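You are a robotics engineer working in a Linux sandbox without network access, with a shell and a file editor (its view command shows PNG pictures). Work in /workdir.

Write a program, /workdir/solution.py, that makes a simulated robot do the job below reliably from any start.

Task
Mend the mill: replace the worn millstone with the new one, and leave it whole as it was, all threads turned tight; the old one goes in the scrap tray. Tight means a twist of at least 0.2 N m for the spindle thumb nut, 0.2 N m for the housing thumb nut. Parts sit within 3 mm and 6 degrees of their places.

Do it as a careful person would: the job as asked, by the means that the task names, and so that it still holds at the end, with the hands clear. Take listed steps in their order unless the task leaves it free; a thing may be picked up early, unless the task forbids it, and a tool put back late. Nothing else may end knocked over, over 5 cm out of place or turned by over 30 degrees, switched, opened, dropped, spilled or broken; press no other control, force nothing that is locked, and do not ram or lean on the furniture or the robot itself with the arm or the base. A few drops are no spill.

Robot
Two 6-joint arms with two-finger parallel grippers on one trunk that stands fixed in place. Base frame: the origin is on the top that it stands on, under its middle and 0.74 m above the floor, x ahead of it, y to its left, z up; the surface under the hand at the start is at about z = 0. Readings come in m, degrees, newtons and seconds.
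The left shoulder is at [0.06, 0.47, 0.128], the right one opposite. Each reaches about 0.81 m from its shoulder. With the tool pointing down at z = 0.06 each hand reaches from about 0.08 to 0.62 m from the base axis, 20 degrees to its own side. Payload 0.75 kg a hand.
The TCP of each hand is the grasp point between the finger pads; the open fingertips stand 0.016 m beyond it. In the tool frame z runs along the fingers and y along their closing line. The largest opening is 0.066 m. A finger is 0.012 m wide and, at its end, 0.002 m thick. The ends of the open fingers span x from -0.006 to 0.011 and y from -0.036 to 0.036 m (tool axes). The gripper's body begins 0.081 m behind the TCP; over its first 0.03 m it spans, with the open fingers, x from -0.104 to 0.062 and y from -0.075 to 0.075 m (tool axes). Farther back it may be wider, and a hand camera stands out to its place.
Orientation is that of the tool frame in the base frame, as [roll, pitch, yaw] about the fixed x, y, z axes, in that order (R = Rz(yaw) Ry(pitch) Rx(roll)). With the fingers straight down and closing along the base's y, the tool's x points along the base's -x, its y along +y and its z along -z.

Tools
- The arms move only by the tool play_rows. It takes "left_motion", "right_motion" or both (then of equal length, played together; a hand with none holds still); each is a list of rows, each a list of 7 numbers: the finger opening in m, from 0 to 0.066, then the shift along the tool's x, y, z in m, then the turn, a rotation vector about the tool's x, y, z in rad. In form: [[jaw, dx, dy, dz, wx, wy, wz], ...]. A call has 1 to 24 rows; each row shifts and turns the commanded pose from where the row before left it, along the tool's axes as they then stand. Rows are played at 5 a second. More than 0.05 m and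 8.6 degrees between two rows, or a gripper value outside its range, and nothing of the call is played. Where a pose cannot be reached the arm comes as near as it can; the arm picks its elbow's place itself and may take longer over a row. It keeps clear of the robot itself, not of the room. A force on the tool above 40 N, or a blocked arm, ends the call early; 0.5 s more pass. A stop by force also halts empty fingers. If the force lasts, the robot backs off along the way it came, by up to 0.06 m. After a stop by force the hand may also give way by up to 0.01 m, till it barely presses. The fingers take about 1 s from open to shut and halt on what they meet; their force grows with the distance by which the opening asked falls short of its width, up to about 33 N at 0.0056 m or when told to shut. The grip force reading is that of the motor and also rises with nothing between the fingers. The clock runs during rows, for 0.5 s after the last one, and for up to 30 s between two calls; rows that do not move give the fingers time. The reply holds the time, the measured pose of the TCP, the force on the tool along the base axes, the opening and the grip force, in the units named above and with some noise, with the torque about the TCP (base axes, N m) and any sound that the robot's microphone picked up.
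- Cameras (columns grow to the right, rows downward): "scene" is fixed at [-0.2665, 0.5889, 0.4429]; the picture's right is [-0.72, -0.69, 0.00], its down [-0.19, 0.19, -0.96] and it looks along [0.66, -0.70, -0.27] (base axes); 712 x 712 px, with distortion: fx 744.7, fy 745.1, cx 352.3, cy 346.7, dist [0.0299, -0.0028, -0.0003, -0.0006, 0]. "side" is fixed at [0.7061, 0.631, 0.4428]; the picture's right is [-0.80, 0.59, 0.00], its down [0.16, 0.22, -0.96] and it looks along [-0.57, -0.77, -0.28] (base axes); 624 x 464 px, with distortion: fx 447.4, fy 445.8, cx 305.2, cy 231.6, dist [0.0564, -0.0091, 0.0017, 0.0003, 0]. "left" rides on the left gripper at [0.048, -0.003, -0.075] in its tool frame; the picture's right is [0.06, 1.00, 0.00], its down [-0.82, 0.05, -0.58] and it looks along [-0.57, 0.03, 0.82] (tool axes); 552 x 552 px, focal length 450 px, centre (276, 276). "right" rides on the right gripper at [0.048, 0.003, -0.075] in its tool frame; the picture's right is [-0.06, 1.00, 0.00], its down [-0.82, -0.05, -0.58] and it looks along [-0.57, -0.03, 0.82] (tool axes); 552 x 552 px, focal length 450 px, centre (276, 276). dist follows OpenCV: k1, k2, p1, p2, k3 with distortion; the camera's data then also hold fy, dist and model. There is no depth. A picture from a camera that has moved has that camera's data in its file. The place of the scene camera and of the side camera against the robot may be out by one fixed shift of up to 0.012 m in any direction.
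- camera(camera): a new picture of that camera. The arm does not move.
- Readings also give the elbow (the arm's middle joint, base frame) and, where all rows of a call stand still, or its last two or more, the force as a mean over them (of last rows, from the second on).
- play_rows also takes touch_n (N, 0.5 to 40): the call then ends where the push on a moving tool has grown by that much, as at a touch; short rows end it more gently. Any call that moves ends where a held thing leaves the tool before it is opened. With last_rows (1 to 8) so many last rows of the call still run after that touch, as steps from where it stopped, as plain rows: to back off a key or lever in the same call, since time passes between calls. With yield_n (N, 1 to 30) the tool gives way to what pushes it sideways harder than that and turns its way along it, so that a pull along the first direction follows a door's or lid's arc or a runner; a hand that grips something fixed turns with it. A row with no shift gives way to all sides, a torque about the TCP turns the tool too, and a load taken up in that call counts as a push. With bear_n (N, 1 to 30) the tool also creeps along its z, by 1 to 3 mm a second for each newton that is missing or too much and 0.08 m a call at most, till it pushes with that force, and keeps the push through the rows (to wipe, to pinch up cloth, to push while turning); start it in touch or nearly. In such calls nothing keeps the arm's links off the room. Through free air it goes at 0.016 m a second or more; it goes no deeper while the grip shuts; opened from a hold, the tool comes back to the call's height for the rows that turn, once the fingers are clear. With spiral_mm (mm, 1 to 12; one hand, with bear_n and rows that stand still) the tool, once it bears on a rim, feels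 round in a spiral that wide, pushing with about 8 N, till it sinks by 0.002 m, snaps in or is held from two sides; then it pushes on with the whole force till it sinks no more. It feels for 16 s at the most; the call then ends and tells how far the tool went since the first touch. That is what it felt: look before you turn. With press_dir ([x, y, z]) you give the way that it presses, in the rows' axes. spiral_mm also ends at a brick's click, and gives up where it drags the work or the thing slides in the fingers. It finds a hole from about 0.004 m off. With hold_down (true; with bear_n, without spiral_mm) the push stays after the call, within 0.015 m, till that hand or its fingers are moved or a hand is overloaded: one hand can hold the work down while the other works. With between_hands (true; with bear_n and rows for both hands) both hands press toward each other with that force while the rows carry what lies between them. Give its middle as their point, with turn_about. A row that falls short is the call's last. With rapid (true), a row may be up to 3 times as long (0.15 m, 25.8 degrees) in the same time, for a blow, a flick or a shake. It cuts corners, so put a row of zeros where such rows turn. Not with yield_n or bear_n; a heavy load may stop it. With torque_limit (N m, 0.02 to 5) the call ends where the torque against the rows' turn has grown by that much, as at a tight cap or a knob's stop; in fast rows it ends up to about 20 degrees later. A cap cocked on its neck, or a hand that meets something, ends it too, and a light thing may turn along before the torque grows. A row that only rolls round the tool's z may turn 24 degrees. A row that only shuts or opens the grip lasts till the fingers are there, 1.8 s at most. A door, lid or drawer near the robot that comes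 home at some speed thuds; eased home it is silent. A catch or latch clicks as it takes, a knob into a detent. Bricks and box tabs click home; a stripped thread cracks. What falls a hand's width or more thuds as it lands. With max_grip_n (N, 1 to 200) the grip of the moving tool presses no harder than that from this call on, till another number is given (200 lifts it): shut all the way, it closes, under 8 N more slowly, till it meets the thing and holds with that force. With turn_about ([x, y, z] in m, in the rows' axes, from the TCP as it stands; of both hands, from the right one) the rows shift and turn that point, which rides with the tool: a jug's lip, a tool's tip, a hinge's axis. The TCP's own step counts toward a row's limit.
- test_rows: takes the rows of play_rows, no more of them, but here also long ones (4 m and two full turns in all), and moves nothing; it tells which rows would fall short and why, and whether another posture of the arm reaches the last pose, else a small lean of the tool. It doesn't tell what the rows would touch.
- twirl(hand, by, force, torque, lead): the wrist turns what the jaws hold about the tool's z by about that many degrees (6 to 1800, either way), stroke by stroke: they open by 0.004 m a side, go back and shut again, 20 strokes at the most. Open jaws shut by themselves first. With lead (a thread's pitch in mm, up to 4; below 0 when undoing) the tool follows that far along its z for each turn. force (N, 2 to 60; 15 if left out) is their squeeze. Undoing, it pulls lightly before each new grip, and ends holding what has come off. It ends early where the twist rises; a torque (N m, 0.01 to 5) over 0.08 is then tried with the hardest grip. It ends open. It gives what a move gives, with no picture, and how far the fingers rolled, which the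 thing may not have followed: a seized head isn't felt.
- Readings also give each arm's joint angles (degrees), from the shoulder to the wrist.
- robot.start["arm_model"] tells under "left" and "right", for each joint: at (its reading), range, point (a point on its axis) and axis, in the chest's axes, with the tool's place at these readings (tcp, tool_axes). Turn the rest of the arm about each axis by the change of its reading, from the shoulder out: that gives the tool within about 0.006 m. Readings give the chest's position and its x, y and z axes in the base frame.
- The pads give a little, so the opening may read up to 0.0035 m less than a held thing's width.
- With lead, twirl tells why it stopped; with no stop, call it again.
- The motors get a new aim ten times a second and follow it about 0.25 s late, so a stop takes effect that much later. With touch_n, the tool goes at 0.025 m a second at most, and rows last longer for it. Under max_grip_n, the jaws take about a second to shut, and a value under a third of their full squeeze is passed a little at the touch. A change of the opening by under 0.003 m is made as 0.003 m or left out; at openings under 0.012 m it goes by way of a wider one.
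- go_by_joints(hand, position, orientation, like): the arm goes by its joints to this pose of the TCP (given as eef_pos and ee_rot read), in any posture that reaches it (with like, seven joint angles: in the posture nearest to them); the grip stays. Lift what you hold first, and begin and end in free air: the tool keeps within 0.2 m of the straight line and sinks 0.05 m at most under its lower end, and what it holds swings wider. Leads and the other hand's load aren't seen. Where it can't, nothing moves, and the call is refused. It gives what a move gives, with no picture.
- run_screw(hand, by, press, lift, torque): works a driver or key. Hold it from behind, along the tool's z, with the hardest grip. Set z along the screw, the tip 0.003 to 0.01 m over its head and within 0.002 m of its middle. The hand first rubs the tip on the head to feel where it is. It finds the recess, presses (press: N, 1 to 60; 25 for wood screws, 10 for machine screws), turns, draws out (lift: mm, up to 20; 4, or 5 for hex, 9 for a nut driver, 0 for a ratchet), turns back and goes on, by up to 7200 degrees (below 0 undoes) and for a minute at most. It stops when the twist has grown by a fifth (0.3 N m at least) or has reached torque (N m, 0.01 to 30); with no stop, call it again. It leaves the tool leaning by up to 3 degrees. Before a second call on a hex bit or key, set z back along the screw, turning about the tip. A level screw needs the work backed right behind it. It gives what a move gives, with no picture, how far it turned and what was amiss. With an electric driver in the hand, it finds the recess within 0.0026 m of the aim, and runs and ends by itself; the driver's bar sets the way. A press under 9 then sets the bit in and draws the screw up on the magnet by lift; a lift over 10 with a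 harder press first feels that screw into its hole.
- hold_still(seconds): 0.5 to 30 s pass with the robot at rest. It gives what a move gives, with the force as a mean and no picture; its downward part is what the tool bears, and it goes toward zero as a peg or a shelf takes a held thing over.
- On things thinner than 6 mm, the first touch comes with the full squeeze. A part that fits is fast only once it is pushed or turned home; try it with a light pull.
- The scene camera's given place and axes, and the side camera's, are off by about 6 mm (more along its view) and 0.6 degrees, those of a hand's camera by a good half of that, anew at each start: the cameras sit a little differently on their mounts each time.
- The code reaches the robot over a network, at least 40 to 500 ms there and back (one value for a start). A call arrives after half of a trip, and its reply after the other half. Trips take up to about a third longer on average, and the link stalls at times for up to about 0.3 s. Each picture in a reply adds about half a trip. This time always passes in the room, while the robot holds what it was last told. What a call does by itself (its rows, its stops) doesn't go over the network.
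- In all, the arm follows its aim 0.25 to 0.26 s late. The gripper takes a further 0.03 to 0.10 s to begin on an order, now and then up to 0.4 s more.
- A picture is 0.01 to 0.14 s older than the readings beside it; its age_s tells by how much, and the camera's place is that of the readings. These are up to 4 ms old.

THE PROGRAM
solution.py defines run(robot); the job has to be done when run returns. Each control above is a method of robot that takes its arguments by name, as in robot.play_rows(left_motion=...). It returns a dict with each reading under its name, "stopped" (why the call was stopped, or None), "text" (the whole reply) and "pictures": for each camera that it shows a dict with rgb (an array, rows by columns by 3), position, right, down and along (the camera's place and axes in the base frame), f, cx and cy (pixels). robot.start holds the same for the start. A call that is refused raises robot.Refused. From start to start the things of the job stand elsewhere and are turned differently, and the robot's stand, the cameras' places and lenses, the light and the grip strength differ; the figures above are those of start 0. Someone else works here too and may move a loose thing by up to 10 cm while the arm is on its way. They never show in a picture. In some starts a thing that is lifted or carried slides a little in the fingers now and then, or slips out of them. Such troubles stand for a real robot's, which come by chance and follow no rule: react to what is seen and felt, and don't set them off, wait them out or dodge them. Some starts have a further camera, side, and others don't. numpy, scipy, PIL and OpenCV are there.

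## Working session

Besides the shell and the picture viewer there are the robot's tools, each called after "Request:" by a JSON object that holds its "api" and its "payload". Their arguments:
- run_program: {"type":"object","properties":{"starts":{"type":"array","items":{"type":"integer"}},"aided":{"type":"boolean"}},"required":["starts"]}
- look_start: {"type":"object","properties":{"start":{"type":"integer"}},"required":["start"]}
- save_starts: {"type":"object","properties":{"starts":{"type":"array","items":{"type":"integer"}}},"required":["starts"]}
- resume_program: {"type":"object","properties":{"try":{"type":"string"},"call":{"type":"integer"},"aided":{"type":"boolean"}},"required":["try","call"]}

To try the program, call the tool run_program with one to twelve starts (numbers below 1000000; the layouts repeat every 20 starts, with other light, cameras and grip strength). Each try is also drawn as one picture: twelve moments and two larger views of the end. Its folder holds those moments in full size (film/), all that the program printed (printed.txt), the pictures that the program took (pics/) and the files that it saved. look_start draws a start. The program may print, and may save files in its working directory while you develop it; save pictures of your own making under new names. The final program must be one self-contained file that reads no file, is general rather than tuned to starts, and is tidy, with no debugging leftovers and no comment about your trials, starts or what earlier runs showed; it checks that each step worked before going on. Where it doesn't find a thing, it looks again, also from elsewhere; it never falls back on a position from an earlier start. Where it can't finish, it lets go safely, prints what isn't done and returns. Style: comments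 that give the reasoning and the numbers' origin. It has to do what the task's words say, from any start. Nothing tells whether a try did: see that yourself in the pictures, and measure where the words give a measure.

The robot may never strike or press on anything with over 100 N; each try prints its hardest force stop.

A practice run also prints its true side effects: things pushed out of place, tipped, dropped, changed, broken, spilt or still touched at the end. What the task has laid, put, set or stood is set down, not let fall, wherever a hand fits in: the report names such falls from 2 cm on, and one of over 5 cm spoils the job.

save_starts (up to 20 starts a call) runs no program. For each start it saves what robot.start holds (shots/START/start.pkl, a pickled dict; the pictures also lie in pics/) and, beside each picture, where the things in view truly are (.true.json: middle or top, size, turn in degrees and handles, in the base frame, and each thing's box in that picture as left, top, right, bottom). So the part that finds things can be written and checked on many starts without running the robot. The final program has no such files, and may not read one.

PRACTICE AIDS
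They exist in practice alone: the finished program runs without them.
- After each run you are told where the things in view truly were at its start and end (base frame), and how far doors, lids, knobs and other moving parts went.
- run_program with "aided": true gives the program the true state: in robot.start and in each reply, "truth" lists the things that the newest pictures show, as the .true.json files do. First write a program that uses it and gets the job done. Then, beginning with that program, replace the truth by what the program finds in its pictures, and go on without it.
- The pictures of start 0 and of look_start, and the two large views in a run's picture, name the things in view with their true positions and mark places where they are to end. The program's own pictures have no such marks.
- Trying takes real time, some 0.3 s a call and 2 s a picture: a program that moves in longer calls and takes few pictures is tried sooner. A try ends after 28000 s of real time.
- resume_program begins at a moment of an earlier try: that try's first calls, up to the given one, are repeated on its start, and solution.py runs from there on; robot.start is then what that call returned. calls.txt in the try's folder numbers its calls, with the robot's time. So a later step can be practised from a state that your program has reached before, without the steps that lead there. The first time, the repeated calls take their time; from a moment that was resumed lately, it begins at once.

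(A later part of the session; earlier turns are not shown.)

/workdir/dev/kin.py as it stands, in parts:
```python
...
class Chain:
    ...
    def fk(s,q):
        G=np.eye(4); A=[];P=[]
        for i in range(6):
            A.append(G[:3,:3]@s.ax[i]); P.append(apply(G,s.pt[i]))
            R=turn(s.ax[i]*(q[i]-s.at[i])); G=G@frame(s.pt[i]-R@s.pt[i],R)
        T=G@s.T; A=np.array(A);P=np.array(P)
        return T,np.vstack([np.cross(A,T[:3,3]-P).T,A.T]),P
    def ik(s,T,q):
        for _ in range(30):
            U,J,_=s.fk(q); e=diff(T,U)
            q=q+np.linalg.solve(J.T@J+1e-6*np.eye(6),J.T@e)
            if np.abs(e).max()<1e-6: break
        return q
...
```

```bash
cd /workdir; ls; ls dev runs; cat dev/v0.py
```

```text
dev
pics
runs
shots
solution.py
start0
dev:
__pycache__
all_scene.png
all_side.png
ba.py
fits1.pkl
fits3.pkl
kin.py
m.png
model0.py
mont.py
t1.py
t2.py
t3.py
t4.py
t5.py
t6.py
t7.py
v0.py
z1.png
z2.png

runs:
002_start0
003_start0
003_start15
003_start2
003_start9
004_start2
004_start3
import cv2, numpy as np
from scipy.spatial import ConvexHull
from scipy.spatial.transform import Rotation

def turn(v): return Rotation.from_rotvec(v).as_matrix()
def frame(p=(0,0,0),R=None):
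    T=np.eye(4); T[:3,3]=p
    if R is not None: T[:3,:3]=R
    return T
def inv(T): return frame(-T[:3,:3].T@T[:3,3],T[:3,:3].T)
def apply(T,X): return np.asarray(X)@T[:3,:3].T+T[:3,3]
def twist(T): return np.r_[T[:3,3],Rotation.from_matrix(T[:3,:3]).as_rotvec()]
def nudge(x): return frame(x[:3],turn(x[3:]))
def ring(r,z,y=0.,n=40):
    a=np.arange(n)*2*np.pi/n
    return np.c_[r*np.cos(a),y+r*np.sin(a),np.full(n,z)]
def lathe(*rz): return np.vstack([ring(r,z) for r,z in rz])
def block(lo,hi,r=0.):
    lo=np.array(lo)+r; hi=np.array(hi)-r
    out=[]
    q=[(1,0,0),(0,1,0),(0,0,1),(1,1,0),(1,0,1),(0,1,1),(1,1,1),(2.4,1,0),(1,2.4,0),(2.4,0,1),(1,0,2.4),(0,2.4,1),(0,1,2.4)] if r else [(1,1,1)]
    q=np.array(q,float); q/=np.linalg.norm(q,axis=1)[:,None]
    for s in np.ndindex(2,2,2):
        s=np.array(s); out.append(np.where(s,hi,lo)+r*q*(2*s-1))
    return np.vstack(out)
COL={'wood':(230,170,100),'green':(70,120,75),'grey':(190,170,145),'white':(225,205,175),'black':(50,40,35),'stone':(235,205,155),'red':(200,45,35),'brass':(170,120,25),'steel':(200,185,165),'hole':(60,45,25),'worn':(140,120,95)}
def shade(rgb):
    l=np.log(np.asarray(rgb,np.float32)+20)
    return np.stack([0.35*l.mean(-1),l[...,0]-l[...,1],0.8*(l[...,1]-l[...,2])],-1)
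SH={k:shade(v) for k,v in COL.items()}
class Piece:
    def __init__(s,pts,colour,kind='solid',name='',weight=1.):
        s.pts=pts; s.colour=colour; s.kind=kind; s.name=name; s.weight=weight
        s.planes=None
        if kind in('solid','screen'):
            e=ConvexHull(pts).equations
            s.planes=e[np.unique(np.round(e,4),axis=0,return_index=True)[1]]
def entry(piece,T,rays):
    "depth at which rays (camera frame, z=1) enter the piece"
    n=piece.planes[:,:3]@T[:3,:3].T; c=piece.planes[:,3]-n@T[:3,3]
    den=rays@n.T
    den=np.where(np.abs(den)<1e-12,1e-12,den)
    t=-c/den
    a=np.where(den<0,t,0).max(1); b=np.where(den>0,t,np.inf).min(1)
    return np.where(a<b,a,np.inf)
class View:
    def __init__(s,pic):
        s.rgb=pic['rgb']; s.f=pic['f']; s.c=np.array([pic['cx'],pic['cy']])-0.5
        s.T=frame(pic['position'],np.array([pic['right'],pic['down'],pic['along']]).T)
        u,_,v=np.linalg.svd(s.T[:3,:3]); s.T[:3,:3]=u@v
        s.sh=shade(cv2.GaussianBlur(s.rgb.astype(np.float32),(0,0),0.8))
        s.size=np.array(s.rgb.shape[1::-1])
    def px(s,X): return X[...,:2]/X[...,2:]*s.f+s.c
    def rays(s,uv): return np.concatenate([(uv-s.c)/s.f,np.ones(uv.shape[:-1]+(1,))],-1)
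    def sample(s,uv,img=None):
        uv=uv.astype(np.float32)
        return cv2.remap(s.sh if img is None else img,uv[...,0],uv[...,1],cv2.INTER_LINEAR,borderMode=cv2.BORDER_REPLICATE)
def outline(view,piece,T,gap):
    X=apply(T,piece.pts)
    if X[:,2].min()<0.01: return None
    uv=view.px(X)
    i=cv2.convexHull(uv.astype(np.float32),returnPoints=False)[:,0]; j=np.roll(i,-1)
    d=uv[j]-uv[i]; L=np.linalg.norm(d,axis=1)+1e-9; cum=np.r_[0,np.cumsum(L)]
    n=int(max(14,cum[-1]/gap)); at=(np.arange(n)+.5)*cum[-1]/n
    k=np.searchsorted(cum,at)-1; t=(at-cum[k])/L[k]; i,j=i[k],j[k]
    t=t*X[i,2]/(t*X[i,2]+(1-t)*X[j,2])
    nrm=np.c_[d[k,1],-d[k,0]]/L[k,None]
    P=piece.pts[i]*(1-t[:,None])+piece.pts[j]*t[:,None]
    if ((view.px(apply(T,P))-uv.mean(0))*nrm).sum()<0: nrm=-nrm
    return P,nrm,np.c_[i,j,t]
def edges(view,pieces,T,others=(),gap=5):
    "others: list of (piece,T)"
    solids=[(p,T) for p in pieces if p.planes is not None]+[(p,U) for p,U in others if p.planes is not None]
    P=[];N=[];K=[];IJ=[]
    for k,p in enumerate(pieces):
        if p.kind=='screen': continue
        o=outline(view,p,T,gap)
        if o is None: continue
        uv=view.px(apply(T,o[0])); ok=((uv>4)&(uv<view.size-5)).all(1)
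        P.append(o[0][ok]);N.append(o[1][ok]);K.append(np.full(ok.sum(),k));IJ.append(o[2][ok])
    P=np.vstack(P);N=np.vstack(N);K=np.concatenate(K);IJ=np.vstack(IJ)
    X=apply(T,P); uv=view.px(X)
    def cast(uv):
        r=view.rays(uv); return np.array([entry(p,U,r) for p,U in solids])
    on,out,ins=cast(uv),cast(uv+3*N),cast(uv-3*N)
    screen=np.array([p.kind=='screen' for p,_ in solids])
    own=np.array([[p is q for q in pieces] for p,_ in solids])[:,K]
    ok=np.where(own,np.inf,on).min(0)>X[:,2]-0.0008
    if screen.any(): ok&=(np.minimum(out,ins)[screen].min(0)>X[:,2])
    ok&=(np.where(own,np.inf,np.minimum(out,ins)).min(0)>X[:,2]-0.008)
    behind=np.where(np.isfinite(out.min(0)),out.argmin(0),-1)
    names=[p.colour for p,_ in solids]+['wood']
    E=np.zeros((len(P),3))
    for m in range(len(P)):
        p=pieces[K[m]]; b=names[behind[m]]
        if p.kind=='face':
            if b!=p.colour or out[:,m].min()>X[m,2]+0.008: ok[m]=False
            E[m]=(-1,0,0)
        elif p.kind=='hole': E[m]=(1,0,0)
        elif b==p.colour: ok[m]=False
        else:
            e=SH[b]-SH[p.colour]; E[m]=e/np.linalg.norm(e)
    W=np.array([p.weight for p in pieces])[K]
    return dict(P=P[ok],N=N[ok],E=E[ok],K=K[ok],IJ=IJ[ok],W=W[ok])
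def profile(view,uv,e,reach):
    t=np.arange(-reach-1,reach+2.)
    tan=e['N'][:,::-1]*[1,-1]
    line=uv[:,None]+t[:,None]*e['N'][:,None]
    c=sum(view.sample(line+k*tan[:,None]) for k in(-1.5,0,1.5))/3
    return np.einsum('ntc,nc->nt',c[:,2:]-c[:,:-2],e['E'])
def peaks(g,reach,floor=0.025):
    mid=g[:,1:-1]
    top=(mid>=g[:,:-2])&(mid>g[:,2:])&(mid>floor)&(mid>0.35*g.max(1)[:,None])
    off=0.5*(g[:,:-2]-g[:,2:])/np.minimum(g[:,:-2]-2*mid+g[:,2:],-1e-9)
    at=np.arange(-reach+1,reach)+np.clip(off,-.5,.5)
    return at,np.where(top,mid,0)
def jac(view,T,P,N):
    X=apply(T,P)
    a=np.c_[N,-(N*X[:,:2]).sum(1)/X[:,2]]*view.f/X[:,2:]
    a=a@T[:3,:3]
    return np.c_[a,np.cross(P,a)]
def fit(view,pieces,T,prior,info,others=(),reaches=(16,8,4,3)):
    for reach in reaches:
        e=edges(view,pieces,T,others)
        uv0=view.px(apply(T,e['P']))
        at,s=peaks(profile(view,uv0,e,reach+1),reach+1)
        for scale in np.geomspace(reach*0.6,max(0.6,reach*0.2),5):
            d=at-((view.px(apply(T,e['P']))-uv0)*e['N']).sum(1)[:,None]
            w=np.sqrt(np.minimum(s,0.3)/0.3)/(1+(d/scale)**2)**2
            k=w.argmax(1); m=np.arange(len(k)); r=d[m,k]; w=w[m,k]*e['W']
            J=jac(view,T,e['P'],e['N'])
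            sig=max(1.5,scale*2)
            H=J.T@(J*w[:,None])/sig**2
            x=np.linalg.solve(H+info,J.T@(w*r)/sig**2-info@twist(inv(prior)@T))
            T=T@nudge(x)
    good=(s[m,k]>0)&(np.abs(r)<1.5)
    e.update(r=r,good=good,w=w,uv=uv0+at[m,k][:,None]*e['N'],H=H,found=s[m,k]>0)
    return T,e
def draw(view,T,e,scale=2):
    im=cv2.resize(view.rgb[:,:,::-1],None,fx=scale,fy=scale,interpolation=cv2.INTER_CUBIC)
    uv=view.px(apply(T,e['P']))
    for p,g in zip(uv,e.get('good',np.ones(len(uv),bool))):
        cv2.circle(im,tuple(int(round(x)) for x in ((p+.5)*scale-.5)*16),int(1.6*16),(255,255,0) if g else (255,0,255),-1,cv2.LINE_AA,4)
    return im
def shift_search(view,pieces,T,others,reach):
    e=edges(view,pieces,T,others,gap=8); uv=view.px(apply(T,e['P']))
    b=cv2.GaussianBlur(view.sh,(0,0),3)
    gx=cv2.Sobel(b,-1,1,0)/8; gy=cv2.Sobel(b,-1,0,1)/8
    s=np.mgrid[-reach:reach+1:3,-reach:reach+1:3].reshape(2,-1).T
    q=uv[None]+s[:,None]
    g=((view.sample(q,gx)*e['N'][:,:1]+view.sample(q,gy)*e['N'][:,1:])*e['E']).sum(-1)
    k=np.clip(g,0,0.03).sum(1).argmax()
    return frame(R=turn([-s[k,1]/view.f,s[k,0]/view.f,0]))@T
```

```bash
cd /workdir; cat dev/model0.py; cat dev/kin.py; cat dev/mont.py; cat solution.py
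```

```text
from v0 import *
D=dict(bx=0.055,by=0.1,bz0=0.016,br=0.005,sx=0.080,sy=0.015,sz0=0.055,sz1=0.08,pr=0.04,pe=0.014,dr=0.035,dz=0.137,nr=0.024,fz0=0.171,fz1=0.199,fr=0.05,fi=0.0465,hr=0.007,hz=0.112,kr=0.0132,kh=0.0033,ry0=0.05,ry1=0.075,rz0=0.03,rz1=0.045,rx=0.058)
def nut(D,y):
    o=np.array([0,y,0])
    return [Piece(lathe((D['hr'],0.105),(D['hr'],D['hz']))+o,'black',name='hub'),Piece(lathe((D['kr'],D['hz']),(D['kr'],0.125))+o,'black',name='knob'),
      Piece(ring(D['kr'],0.125)+o,'black','face',name='ktop')]
def mill(D):
    return [Piece(block((-D['bx'],-D['by'],D['bz0']),(D['bx'],D['by'],0.099),D['br']),'green',name='body'),
     Piece(block((-D['sx'],-D['sy'],D['sz0']),(-0.05,D['sy'],D['sz1']),0.002),'steel',name='spout',weight=0.3),
     Piece(block((-D['rx'],D['ry0'],D['rz0']),(-0.05,D['ry1'],D['rz1'])),'red',name='switch',weight=0.3),
     Piece(np.vstack([ring(r,z,y) for z in(0.099,0.105) for r,y in((D['pr'],0),(D['pe'],.076),(D['pe'],-.076))]),'grey',name='plate'),
     Piece(lathe((D['dr'],0.105),(D['dr'],D['dz'])),'grey',name='drum'),
     Piece(lathe((D['nr'],D['dz']),(D['nr'],0.161)),'grey',name='neck'),
     Piece(lathe((D['nr'],0.161),(D['nr'],D['fz0'])),'white',name='collar'),
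     Piece(lathe((D['nr'],D['fz0']),(D['fr'],D['fz1']),(D['fr'],0.221)),'white',name='funnel'),
     Piece(ring(D['fr'],0.221),'white','face',name='ftop'),
     Piece(ring(D['fi'],0.221),'white','hole',name='fin'),
     ]+nut(D,.076)+nut(D,-.076)
def fingers(o):
    out=[]
    for s in(1,-1):
        out.append(Piece(np.array([(x*w,s*(o/2+y),z) for x in(1,-1) for w,y,z in((0.007,-0.001,0.017),(0.007,0.004,0.017),(0.02,-0.001,-0.04),(0.02,0.03,-0.04))]),'black','screen'))
    return out
D.update(bx=0.0545, by=0.0996, bz0=0.0160, br=0.0066, sx=0.0789, sy=0.0148, sz0=0.0592, sz1=0.0820, pr=0.0399, pe=0.0132, dr=0.0362, dz=0.1346, nr=0.0254, fz0=0.1707, fz1=0.1989, fr=0.0504, fi=0.0464, hr=0.0077, hz=0.1142, kr=0.0132, ry0=0.0513, ry1=0.0769, rz0=0.0314, rz1=0.0462, rx=0.0574)
F=dict(w0=0.0049,y0=0.0,t0=0.0015,w1=0.0236,y1=0.0042,t1=0.0317,w2=0.0158,x0=0.,z0=0.016)
def fing(F,o,kind='solid'):
    return [Piece(np.array([(F['x0']+x*w,s*(o/2+y),z) for x in(1,-1) for w,y,z in((F['w0'],F['y0'],F['z0']),(F['w0'],F['t0'],F['z0']),(F['w1'],F['y1'],-0.045),(F['w2'],F['t1'],-0.045))]),'black',kind) for s in(1,-1)]
from v0 import *
# ViperX-like chain, zero pose derived from arm_model
class Chain:
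    def __init__(s,start,h):
        m=start['arm_model'][h]; k=[0,1,3,4,5,6]; c=np.array(start['chest position'])
        s.at=np.radians(m['at'])[k]; s.pt=np.array(m['point'])[k]+c; s.ax=np.array(m['axis'])[k]; s.ax/=np.linalg.norm(s.ax,axis=1)[:,None]
        u,_,v=np.linalg.svd(np.array(m['tool_axes']).T); s.T=frame(m['tcp']+c,u@v); s.range=np.radians(m['range'])[k]
    def fk(s,q):
        G=np.eye(4); A=[];P=[]
        for i in range(6):
            A.append(G[:3,:3]@s.ax[i]); P.append(apply(G,s.pt[i]))
            R=turn(s.ax[i]*(q[i]-s.at[i])); G=G@frame(s.pt[i]-R@s.pt[i],R)
        T=G@s.T; A=np.array(A);P=np.array(P)
        return T,np.vstack([np.cross(A,T[:3,3]-P).T,A.T]),P
    def ik(s,T,q):
        for _ in range(30):
            U,J,_=s.fk(q); e=diff(T,U)
            q=q+np.linalg.solve(J.T@J+1e-6*np.eye(6),J.T@e)
            if np.abs(e).max()<1e-6: break
        return q
def diff(T,U): return np.r_[T[:3,3]-U[:3,3],Rotation.from_matrix(T[:3,:3]@U[:3,:3].T).as_rotvec()]
def pose(r,h): return frame(r[h+'_eef_pos'],Rotation.from_euler('xyz',r[h+'_ee_rot'],degrees=True).as_matrix())
def joints(r,h): return np.radians(r[h+'_joint angles'])[[0,1,3,4,5,6]]
def nominal(h):
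    s=1 if h=='left' else -1
    return inv(frame((0.0471 if s>0 else 0.0475,-s*0.0035,-0.0755 if s>0 else -0.0746),Rotation.from_euler('xyz',[-35.1,0,90-s*3.42],degrees=True).as_matrix()))
import sys,cv2,numpy as np,os
def mont(files,out,cols=3,scale=1.0,rot=False):
    ims=[]
    for f in files:
        im=cv2.imread(f) if isinstance(f,str) else f
        if rot: im=im[::-1,::-1]
        im=cv2.resize(im,(int(552*scale),int(552*scale)),interpolation=cv2.INTER_AREA if scale<1 else cv2.INTER_CUBIC).copy()
        if isinstance(f,str): cv2.putText(im,os.path.basename(f)[:-4],(5,18),0,0.6,(255,255,0),2)
        ims.append(im)
    while len(ims)%cols: ims.append(np.zeros_like(ims[0]))
    cv2.imwrite(out,np.vstack([np.hstack(ims[i:i+cols]) for i in range(0,len(ims),cols)]))
if __name__=='__main__':
    mont(sys.argv[4:],sys.argv[1],int(sys.argv[2]),float(sys.argv[3]))
import sys,pickle
sys.path.insert(0,'/workdir/dev')
from kin import *
def run(robot):
    LOG=[]; h='left'; S=robot.start; C=Chain(S,h); rng=np.random.default_rng(0)
    T0=frame((0.50,0.62,0.15),turn([0,0,0.33])@np.diag([-1.,1,-1]))
    r=robot.go_by_joints(hand=h,position=[float(x) for x in T0[:3,3]],orientation=[float(x) for x in Rotation.from_matrix(T0[:3,:3]).as_euler('xyz',degrees=True)])
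    q0=C.ik(T0,joints(r,h)); aim=[T0]
    def play(qs,tag):
        rows=[]
        for q in qs:
            T=C.fk(q)[0]; rows.append([0.066]+[float(x) for x in twist(inv(aim[0])@T)]); aim[0]=T
        r=robot.play_rows(left_motion=rows); LOG.append((tag,qs[-1],C.ik(pose(r,h),q0),r['time_s'],r['left_contact_force'],r['left_moment']))
    LOG.append(('init',q0,C.ik(pose(r,h),q0),r['time_s'],r['left_contact_force'],r['left_moment']))
    sg=np.array([1,1,-1,1,1,1])
    for a in [0,2,2,1.8,1.6,1.4,1.2,1.0,0.8,0.6,0.4,0.2,0,-1,-1,-1,-1,-.8,-.6,-.4,-.2,0,.2,.4,.6,.8,1]:
        play([q0+np.radians(a)*sg]*2,'step')
    d=np.radians([0.25,0.5,0.5,0.15,0.3,0.45])*sg
    designs={'none':[0,0],'B':[(-1)**n*a for n,a in enumerate(np.linspace(3,0,11))],
      'C':[x for n,a in enumerate(np.linspace(1.8,0.3,6)) for x in [(-1)**n*a]*2]+[0],
      'D':[(-1)**n*a for n,a in enumerate(np.linspace(3.5,1.0,16))]+[0],
      'E':[(-1)**n*a for n,a in enumerate(np.linspace(4,1.0,7))]+[0]}
    for k in range(8):
        dq=np.radians(rng.normal(0,2,6))
        for name,amp in designs.items():
            play([q0+dq/2,q0+dq],'away')
            play([q0+dq/2,q0]+[q0+a*d for a in amp],name)
    pickle.dump(LOG,open('log.pkl','wb'))
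```

View /workdir/start0/pics/000_scene.png

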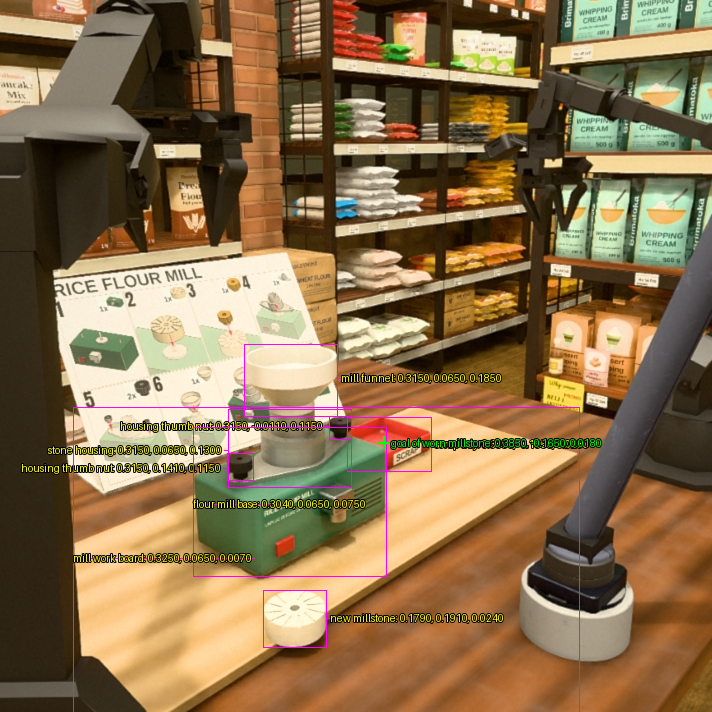

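```bash
cd /workdir; ls runs/003_start0 runs/003_start0/pics | head -80; cat runs/003_start0/calls.txt | head -30; cat dev/t5.py | head -80; cat start0/pics/000_left.json; ls start0/pics
```

```text
runs/003_start0:
calls.txt
film
film.png
log.pkl
pics
printed.txt
solution.py

runs/003_start0/pics:
000_left.json
000_left.png
000_right.json
000_right.png
000_scene.json
000_scene.png
000_side.json
000_side.png
002_left.json
002_left.png
005_left.json
005_left.png
007_left.json
007_left.png
010_left.json
010_left.png
012_left.json
012_left.png
015_left.json
015_left.png
017_left.json
017_left.png
020_left.json
020_left.png
022_left.json
022_left.png
025_left.json
025_left.png
027_left.json
027_left.png
029_left.json
029_left.png
032_left.json
032_left.png
034_left.json
034_left.png
037_left.json
037_left.png
039_left.json
039_left.png
042_left.json
042_left.png
044_left.json
044_left.png
047_left.json
047_left.png
049_left.json
049_left.png
052_left.json
052_left.png
060_right.json
060_right.png
063_right.json
063_right.png
065_right.json
065_right.png
068_right.json
068_right.png
070_right.json
070_right.png
073_right.json
073_right.png
075_right.json
075_right.png
078_right.json
078_right.png
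080_right.json
080_right.png
083_right.json
083_right.png
1 2.6 s play_rows
2 3.1 s camera
3 5.1 s play_rows
4 5.6 s camera
5 8.4 s play_rows
6 8.9 s camera
7 11.6 s play_rows
8 12.1 s camera
9 14.8 s play_rows
10 15.3 s camera
11 18.0 s play_rows
12 18.5 s camera
13 21.3 s play_rows
14 21.8 s camera
15 24.6 s play_rows
16 25.1 s camera
17 27.8 s play_rows
18 28.3 s camera
19 31.0 s play_rows
20 31.5 s camera
21 33.4 s play_rows
22 33.9 s camera
23 35.8 s play_rows
24 36.3 s camera
25 38.2 s play_rows
26 38.7 s camera
27 40.6 s play_rows
28 41.1 s camera
29 43.4 s play_rows
30 43.9 s camera
import pickle,sys
sys.path.insert(0,'dev')
from model0 import *
from kin import *
from ba import ba
from mont import mont
np.set_printoptions(linewidth=200,suppress=True,precision=2)
info=np.diag([1/0.003**2]*3+[1/0.006**2]*3)
items=[]
pcs=mill(D)
for st in (0,2,9,15):
    L=pickle.load(open(f'runs/003_start{st}/log.pkl','rb')); S=L[0][4]; M=frame(L[0][2])
    for h in('left','right'):
        C=Chain(S,h); corr=np.eye(4); ct=None
        for i,(k,hh,p,R,r) in enumerate(L):
            if k!='pic' or hh!=h: continue
            rd=L[i-1][4]; v=View(r['pictures'][h]); tool=v.T@nominal(h)
            if ct is None: ct,e=fit(v,fing(F,0.066),nominal(h),nominal(h),info,(),(32,24,16,8,4,3)); first=True
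            oth=[(f,ct) for f in fing(F,0.066,'screen')]
            T0=corr@inv(v.T)@M
            T=shift_search(v,pcs,T0,oth,60 if first else 21)
            T,e=fit(v,pcs,T,T0,np.diag([1/0.05**2]*3+[1/0.2**2]*3),oth,(24,16,8,4,3) if first else (12,8,4,3)); first=False
            corr=T@inv(inv(v.T)@M)
            items.append(dict(view=v,T=T,others=oth,ct=ct,st=st,h=h,M=M,q=joints(rd,h),tool=tool,C=C,rd=rd,e=e,cmd=frame(p,R)))
        print(st,h,np.round([i['e']['good'].mean() for i in items if i['st']==st and i['h']==h],2))
free=[k for k in D if k not in('kh',)]
D=ba(lambda D,i:mill(D),D,free,items[::2],iters=3,reaches=(3,3,3))
pcs=mill(D)
for it in items: it['T'],it['e']=fit(it['view'],pcs,it['T'],it['T'],np.eye(6),it['others'],(4,3))
pickle.dump([{k:v for k,v in i.items() if k not in('view','others')} for i in items],open('dev/fits3.pkl','wb'))
mont([draw(i['view'],i['T'],i['e']) for i in [items[k] for k in (41,45,57,58,66,78,101,118,139,141,143,159)]],'dev/m.png',4,0.9)
{"position": [0.2361, 0.2101, 0.448], "right": [-0.0544, 0.9984, 0.012], "down": [0.8245, 0.0381, 0.5647], "along": [0.5633, 0.0406, -0.8253], "f": 449.9, "cx": 276.0, "cy": 276.0, "age_s": 0.035}000_left.json
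000_left.png
000_right.json
000_right.png
000_scene.json
000_scene.png
000_side.json
000_side.png
```

```bash
cd /workdir; cat > dev/t8.py <<'E'
import pickle,sys
sys.path.insert(0,'dev')
from kin import *
np.set_printoptions(linewidth=200,suppress=True,precision=2)
L=pickle.load(open('runs/004_start2/log.pkl','rb'))
q0=L[0][1]
for t,qc,qr,ts,f,m in L[:28]: print(t,np.degrees(qc-q0),np.degrees(qr-q0),f)
I=pickle.load(open('dev/fits3.pkl','rb'))
X=[];Y=[]
for it in I:
    C=it['C']; qr=C.ik(it['tool'],it['q']); qc=C.ik(it['cmd'],it['q'])
    T,J,P=C.fk(qr)
    X.append((J[2],it['st'],it['h'])); Y.append(np.degrees(qr-qc))
Y=np.array(Y); Jz=np.array([x[0] for x in X])
for j in range(6):
    A=np.c_[Jz[:,j]]
    c=np.linalg.lstsq(A,Y[:,j],rcond=None)[0]
    print(j,c,'mean',Y[:,j].mean(),'sd',Y[:,j].std(),'res',(Y[:,j]-A@c).std(),'Jz',Jz[:,j].mean(),Jz[:,j].std())
L=pickle.load(open('runs/003_start0/log.pkl','rb')); print(L[0][4]['text']); print(L[1][4]['text'])
for s in range(20):
    S=pickle.load(open(f'shots/{s}/start.pkl','rb')); print(s,S['left_eef_pos'],S['left_ee_rot'],S['right_eef_pos'],S['right_ee_rot'],S['left_opening'])
E
python3 dev/t8.py
```

```text
init [0. 0. 0. 0. 0. 0.] [0.12 0.55 0.76 0.01 0.49 0.32] [-9.1, -3.4, -2.4]
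step [0. 0. 0. 0. 0. 0.] [0.13 0.63 0.62 0.01 0.54 0.32] [-9.4, -3.4, -1.5]
step [ 2.  2. -2.  2.  2.  2.] [ 1.92  2.64 -1.39  1.82  2.19  1.67] [-10.1, -3.7, -2.1]
step [ 2.  2. -2.  2.  2.  2.] [ 1.92  2.64 -1.39  1.82  2.19  1.67] [-9.5, -2.8, -2.4]
step [ 1.8  1.8 -1.8  1.8  1.8  1.8] [ 1.93  2.64 -1.38  1.82  2.19  1.68] [-7.1, -1.6, -1.6]
step [ 1.6  1.6 -1.6  1.6  1.6  1.6] [ 1.9   2.64 -1.36  1.51  1.77  1.66] [1.4, 0.6, 1.5]
step [ 1.4  1.4 -1.4  1.4  1.4  1.4] [ 1.61  2.66 -1.4   1.5   1.8   1.47] [1.8, -0.7, -0.3]
step [ 1.2  1.2 -1.2  1.2  1.2  1.2] [ 1.55  2.64 -1.09  1.19  1.32  1.53] [7.6, 3.6, 0.8]
step [ 1.  1. -1.  1.  1.  1.] [ 1.26  2.63 -1.    1.18  1.24  1.25] [5.9, 0.7, 0.1]
step [ 0.8  0.8 -0.8  0.8  0.8  0.8] [ 1.    2.64 -0.72  0.96  0.76  1.  ] [9.3, 1.5, 0.6]
step [ 0.6  0.6 -0.6  0.6  0.6  0.6] [ 0.92  2.54 -0.51  0.86  0.65  0.93] [11.1, 2.1, 1.6]
step [ 0.4  0.4 -0.4  0.4  0.4  0.4] [ 0.64  2.27 -0.34  0.64  0.37  0.76] [11.8, 3.8, 1.7]
step [ 0.2  0.2 -0.2  0.2  0.2  0.2] [ 0.44  2.24 -0.22  0.63  0.28  0.56] [7.9, 2.7, 0.3]
step [0. 0. 0. 0. 0. 0.] [ 0.33  2.05 -0.19  0.12  0.35  0.41] [11.6, 2.6, 1.0]
step [-1. -1.  1. -1. -1. -1.] [-0.72  0.93  0.92 -0.82 -0.86 -0.82] [10.3, 3.4, 1.0]
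step [-1. -1.  1. -1. -1. -1.] [-0.72  0.93  0.92 -0.82 -0.86 -0.82] [10.5, 2.7, 0.5]
step [-1. -1.  1. -1. -1. -1.] [-0.72  0.93  0.92 -0.82 -0.86 -0.82] [9.8, 2.4, 1.1]
step [-1. -1.  1. -1. -1. -1.] [-0.72  0.93  0.92 -0.82 -0.86 -0.82] [9.3, 2.4, 0.7]
step [-0.8 -0.8  0.8 -0.8 -0.8 -0.8] [-0.72  0.93  0.92 -0.82 -0.86 -0.82] [7.2, 2.6, -0.3]
step [-0.6 -0.6  0.6 -0.6 -0.6 -0.6] [-0.73  0.87  1.05 -0.52 -0.93 -0.77] [8.5, 2.7, 0.3]
step [-0.4 -0.4  0.4 -0.4 -0.4 -0.4] [-0.64  0.87  0.96 -0.52 -0.54 -0.79] [0.6, 1.1, -0.6]
step [-0.2 -0.2  0.2 -0.2 -0.2 -0.2] [-0.4   0.84  1.07 -0.32 -0.61 -0.57] [-1.2, 0.2, -1.9]
step [0. 0. 0. 0. 0. 0.] [-0.14  0.85  0.97 -0.31 -0.13 -0.41] [-5.6, -1.0, -2.6]
step [ 0.2  0.2 -0.2  0.2  0.2  0.2] [ 0.01  0.85  0.95  0.01 -0.2   0.21] [-6.0, -0.1, -2.4]
step [ 0.4  0.4 -0.4  0.4  0.4  0.4] [0.11 1.04 0.28 0.31 0.68 0.27] [-9.7, -3.3, -1.7]
step [ 0.6  0.6 -0.6  0.6  0.6  0.6] [0.45 1.07 0.27 0.33 0.66 0.61] [-9.0, -2.0, -1.4]
step [ 0.8  0.8 -0.8  0.8  0.8  0.8] [0.59 1.17 0.19 0.63 0.94 0.62] [-9.5, -1.8, -2.7]
step [ 1.  1. -1.  1.  1.  1.] [ 0.76  1.52 -0.09  0.84  1.06  0.77] [-9.6, -2.5, -2.2]
0 [0.] mean 0.211569885355552 sd 0.19903944595770473 res 0.19903944595770473 Jz 0.0 0.0
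1 [-1.28] mean 0.5058936333799041 sd 0.5173140088486072 res 0.4915011967141287 Jz -0.4106778030752957 0.05657516672837538
2 [0.15] mean -0.04187650673477451 sd 0.40941837056193714 res 0.40907470121760786 Jz -0.2960039406990023 0.02066061570115957
3 [1.68] mean -0.5844199535240765 sd 0.3556225066439547 res 0.35980564602069526 Jz -0.0018624958809056829 0.015176909647705352
4 [-2.56] mean 0.16581377303024683 sd 0.2498253878665864 res 0.254771526517631 Jz -0.006526616679858213 0.019475462606632216
5 [-10344.66] mean 0.11882997983651707 sd 0.34925670827519456 res 0.3338690128264503 Jz 8.706655160575822e-07 8.758457672235223e-06
time_s: 0.0
left_eef_pos: [0.2821, 0.2146, 0.3717]
left_ee_rot: [179.3, -0.8, 179.8]
left_contact_force: [0.6, 0.1, 0.2]
left_moment: [-0.02, -0.01, 0.03]
left_opening: 0.066
left_finger_force: 0.0
left_joint angles: [48.9, 4.3, 0.0, 56.0, 0.2, 120.8, 48.7]
left_elbow: [0.114, 0.4077, 0.4231]
right_eef_pos: [0.3, -0.4694, 0.3238]
right_ee_rot: [-179.9, -1.0, -179.9]
right_contact_force: [-0.2, -0.3, -0.3]
right_moment: [0.01, -0.01, 0.01]
right_opening: 0.066
right_finger_force: 0.0
right_joint angles: [0.2, -19.1, 0.0, 91.1, -0.1, 109.0, 0.0]
right_elbow: [0.0179, -0.4698, 0.431]
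chest position: [-0.0001, 0.0001, 0.128]
chest axes: [[1.0, 0.0, 0.0], [0.0, 1.0, 0.0], [0.0, 0.0, 1.0]]
time_s: 2.6
left_eef_pos: [0.2639, 0.1491, 0.3173]
left_ee_rot: [179.7, 9.5, 122.9]
left_contact_force: [4.5, -7.4, 5.0]
left_moment: [0.13, 0.0, 0.1]
left_opening: 0.066
left_finger_force: 0.0
left_joint angles: [57.8, 0.1, 0.0, 73.2, -0.4, 97.3, 0.6]
left_elbow: [0.092, 0.419, 0.4282]
right_eef_pos: [0.2998, -0.4694, 0.3238]
right_ee_rot: [-179.9, -1.0, -179.9]
right_contact_force: [-2.1, -0.2, -1.8]
right_moment: [0.03, -0.13, 0.01]
right_opening: 0.066
right_finger_force: 0.0
right_joint angles: [0.2, -19.1, 0.0, 91.1, -0.1, 109.1, 0.0]
right_elbow: [0.0179, -0.4698, 0.431]
left joints allow a turn about the tool's z of: [170.0, -170.0]
chest position: [-0.0001, 0.0001, 0.128]
chest axes: [[1.0, 0.0, 0.0], [0.0, 1.0, 0.0], [0.0, 0.0, 1.0]]
0 [0.2821, 0.2146, 0.3717] [179.3, -0.8, 179.8] [0.3, -0.4694, 0.3238] [-179.9, -1.0, -179.9] 0.066
1 [0.2934, 0.1989, 0.3708] [179.1, -0.9, 179.8] [0.2997, -0.4697, 0.3239] [-179.9, -1.0, 180.0] 0.066
2 [0.3, 0.469, 0.3237] [179.9, -1.0, -179.9] [0.3001, -0.469, 0.3234] [-179.9, -1.0, -179.5] 0.0661
3 [0.2998, 0.469, 0.3235] [179.9, -1.1, -179.9] [0.3002, -0.4694, 0.3238] [-179.8, -1.0, -179.7] 0.066
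4 [0.3, 0.4699, 0.3235] [-180.0, -1.1, 179.7] [0.2526, -0.1408, 0.3707] [-179.0, -0.6, -179.7] 0.0659
5 [0.2999, 0.4696, 0.3236] [179.8, -1.0, 179.9] [0.3, -0.1874, 0.3713] [-179.2, -0.8, -179.7] 0.066
6 [0.3028, 0.1847, 0.3711] [179.1, -0.8, 179.9] [0.3, -0.4704, 0.3236] [-180.0, -1.0, 180.0] 0.066
7 [0.3002, 0.4684, 0.3238] [179.9, -0.9, 180.0] [0.3002, -0.4709, 0.3238] [-179.9, -1.0, -179.9] 0.066
8 [0.3002, 0.4707, 0.3232] [-179.9, -1.1, 179.9] [0.3002, -0.4695, 0.3234] [-179.9, -1.0, -179.6] 0.0661
9 [0.2857, 0.2102, 0.3715] [179.2, -0.7, 179.9] [0.3002, -0.4693, 0.3237] [-179.9, -1.0, -179.7] 0.0659
10 [0.3001, 0.4696, 0.3235] [-179.9, -1.0, -180.0] [0.3, -0.4707, 0.3232] [-179.9, -1.1, -179.9] 0.0661
11 [0.3014, 0.1876, 0.371] [179.1, -0.8, 179.9] [0.3, -0.4694, 0.3235] [-179.9, -1.1, -180.0] 0.0659
12 [0.2505, 0.1458, 0.3709] [179.0, -0.5, 179.8] [0.3001, -0.47, 0.3238] [180.0, -1.0, 180.0] 0.066
13 [0.2999, 0.469, 0.3233] [179.9, -1.0, 180.0] [0.3002, -0.4694, 0.3237] [-179.9, -1.0, 179.9] 0.066
14 [0.2838, 0.2131, 0.3712] [179.1, -0.8, 179.9] [0.2998, -0.4698, 0.3235] [-179.9, -1.1, -179.9] 0.066
15 [0.2996, 0.4703, 0.3232] [179.9, -1.1, 179.7] [0.2497, -0.1469, 0.3711] [-179.0, -0.6, -179.8] 0.0659
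16 [0.3, 0.4693, 0.324] [179.9, -1.0, 179.9] [0.2486, -0.147, 0.371] [-179.0, -0.7, -179.7] 0.0659
17 [0.2731, 0.2263, 0.3713] [179.2, -0.8, 179.9] [0.3002, -0.4701, 0.3239] [-179.9, -1.0, -179.7] 0.0659
18 [0.2742, 0.2258, 0.371] [179.1, -0.7, 179.9] [0.2998, -0.4704, 0.3233] [-179.9, -1.1, -179.7] 0.0661
19 [0.2964, 0.1955, 0.3715] [179.1, -0.7, 179.9] [0.2998, -0.4703, 0.3235] [180.0, -1.1, 179.7] 0.0659
```

```bash
cd /workdir; cat > dev/t9.py <<'E'
import pickle,sys
sys.path.insert(0,'dev')
from kin import *
np.set_printoptions(linewidth=200,suppress=True,precision=2)
for st in (2,3):
    S=pickle.load(open(f'shots/{st}/start.pkl','rb')); C=Chain(S,'left')
    L=pickle.load(open(f'runs/004_start{st}/log.pkl','rb'))
    tau=[];d=[]
    for t,qc,qr,ts,f,m in L:
        T,J,P=C.fk(qr); tau.append(J.T@np.r_[f,m]); d.append(np.degrees(qr-qc))
    tau=np.array(tau); d=np.array(d)
    for j in range(6):
        A=np.c_[np.ones(len(d)),tau[:,j]]; c=np.linalg.lstsq(A,d[:,j],rcond=None)[0]
        print(st,j,c,'sd d',d[:,j].std().round(3),'res',(d[:,j]-A@c).std().round(3),'tau range',np.percentile(tau[:,j],[2,50,98]))
    if st==2:
        for k in range(28): print(d[k],tau[k])
E
python3 dev/t9.py
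```

```text
2 0 [0.11 0.32] sd d 0.23 res 0.212 tau range [-0.58  0.02  0.56]
2 1 [ 1.12 -0.03] sd d 0.501 res 0.5 tau range [-1.11  0.47  2.08]
2 2 [0.45 0.16] sd d 0.443 res 0.321 tau range [-3.15  0.33  2.98]
2 3 [-0.08  0.45] sd d 0.194 res 0.181 tau range [-0.27  0.03  0.3 ]
2 4 [0.31 0.04] sd d 0.319 res 0.314 tau range [-2.17 -0.12  2.04]
2 5 [0.09 2.37] sd d 0.248 res 0.178 tau range [-0.13 -0.02  0.12]
[0.12 0.55 0.76 0.01 0.49 0.32] [0.09 1.09 3.16 0.12 2.05 0.05]
[0.13 0.63 0.62 0.01 0.54 0.32] [0.02 0.63 2.92 0.1  2.07 0.08]
[-0.08  0.64  0.61 -0.18  0.19 -0.33] [ 0.43  0.77  3.06  0.04  2.   -0.08]
[-0.08  0.64  0.61 -0.18  0.19 -0.33] [ 0.13  0.93  2.96 -0.09  1.85 -0.11]
[ 0.13  0.84  0.42  0.02  0.39 -0.12] [-0.16  0.61  2.13 -0.16  1.36 -0.04]
[ 0.3   1.04  0.24 -0.09  0.17  0.06] [-0.03 -0.6  -0.71  0.05 -0.2  -0.06]
[ 0.21  1.26 -0.    0.1   0.4   0.07] [ 0.42  0.15 -0.28  0.29 -0.31  0.13]
[ 0.35  1.44  0.11 -0.01  0.12  0.33] [-0.7  -0.32 -2.24 -0.14 -1.65  0.12]
[ 0.26  1.63 -0.    0.18  0.24  0.25] [ 0.38 -0.06 -1.49  0.3  -1.21  0.11]
[ 0.2   1.84  0.08  0.16 -0.04  0.2 ] [ 0.57 -0.29 -2.5   0.33 -1.9   0.06]
[0.32 1.94 0.09 0.26 0.05 0.33] [ 0.53 -0.56 -3.06  0.3  -2.09  0.1 ]
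[ 0.24  1.87  0.06  0.24 -0.03  0.36] [-0.1  -0.61 -3.41  0.09 -2.35  0.11]
[ 0.24  2.04 -0.02  0.43  0.08  0.36] [-0.15 -0.15 -2.18  0.07 -1.72  0.1 ]
[ 0.33  2.05 -0.19  0.12  0.35  0.41] [ 0.51 -0.41 -3.19  0.28 -2.38  0.05]
[ 0.28  1.93 -0.08  0.18  0.14  0.18] [ 0.05 -0.27 -2.84  0.11 -2.07  0.09]
[ 0.28  1.93 -0.08  0.18  0.14  0.18] [ 0.39 -0.04 -2.7   0.22 -2.07  0.09]
[ 0.28  1.93 -0.08  0.18  0.14  0.18] [ 0.42 -0.34 -2.69  0.27 -1.92  0.08]
[ 0.28  1.93 -0.08  0.18  0.14  0.18] [ 0.3  -0.15 -2.46  0.23 -1.83  0.12]
[ 0.08  1.73  0.12 -0.02 -0.06 -0.02] [ 0.03  0.26 -1.73  0.03 -1.48 -0.03]
[-0.13  1.47  0.45  0.08 -0.33 -0.17] [ 0.15 -0.07 -2.28 -0.01 -1.79  0.01]
[-0.24  1.27  0.56 -0.12 -0.14 -0.39] [-0.29  0.28 -0.06 -0.2  -0.2  -0.1 ]
[-0.2   1.04  0.87 -0.12 -0.41 -0.37] [-0.2   0.74  0.69 -0.18  0.08 -0.07]
[-0.14  0.85  0.97 -0.31 -0.13 -0.41] [-0.3   1.05  2.03 -0.21  1.01 -0.11]
[-0.19  0.65  1.15 -0.19 -0.4   0.01] [-0.77  1.04  2.08 -0.41  1.11 -0.08]
[-0.29  0.64  0.68 -0.09  0.28 -0.13] [ 0.06  0.55  2.86 -0.07  1.93 -0.04]
[-0.15  0.47  0.87 -0.27  0.06  0.01] [-0.32  0.61  2.69 -0.25  1.89 -0.1 ]
[-0.21  0.37  0.99 -0.17  0.14 -0.18] [-0.47  1.02  2.98 -0.3   1.78 -0.09]
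[-0.24  0.52  0.91 -0.16  0.06 -0.23] [-0.17  0.83  2.94 -0.18  1.87 -0.08]
3 0 [0.07 0.33] sd d 0.221 res 0.206 tau range [-0.45  0.04  0.47]
3 1 [ 1.17 -0.07] sd d 0.508 res 0.504 tau range [-1.24  0.41  1.88]
3 2 [0.43 0.18] sd d 0.52 res 0.354 tau range [-3.41  0.26  3.47]
3 3 [-0.07  0.5 ] sd d 0.182 res 0.163 tau range [-0.3   0.01  0.3 ]
3 4 [ 0.29 -0.02] sd d 0.376 res 0.375 tau range [-2.48  0.07  2.22]
3 5 [0.07 1.99] sd d 0.238 res 0.175 tau range [-0.13 -0.02  0.12]
```

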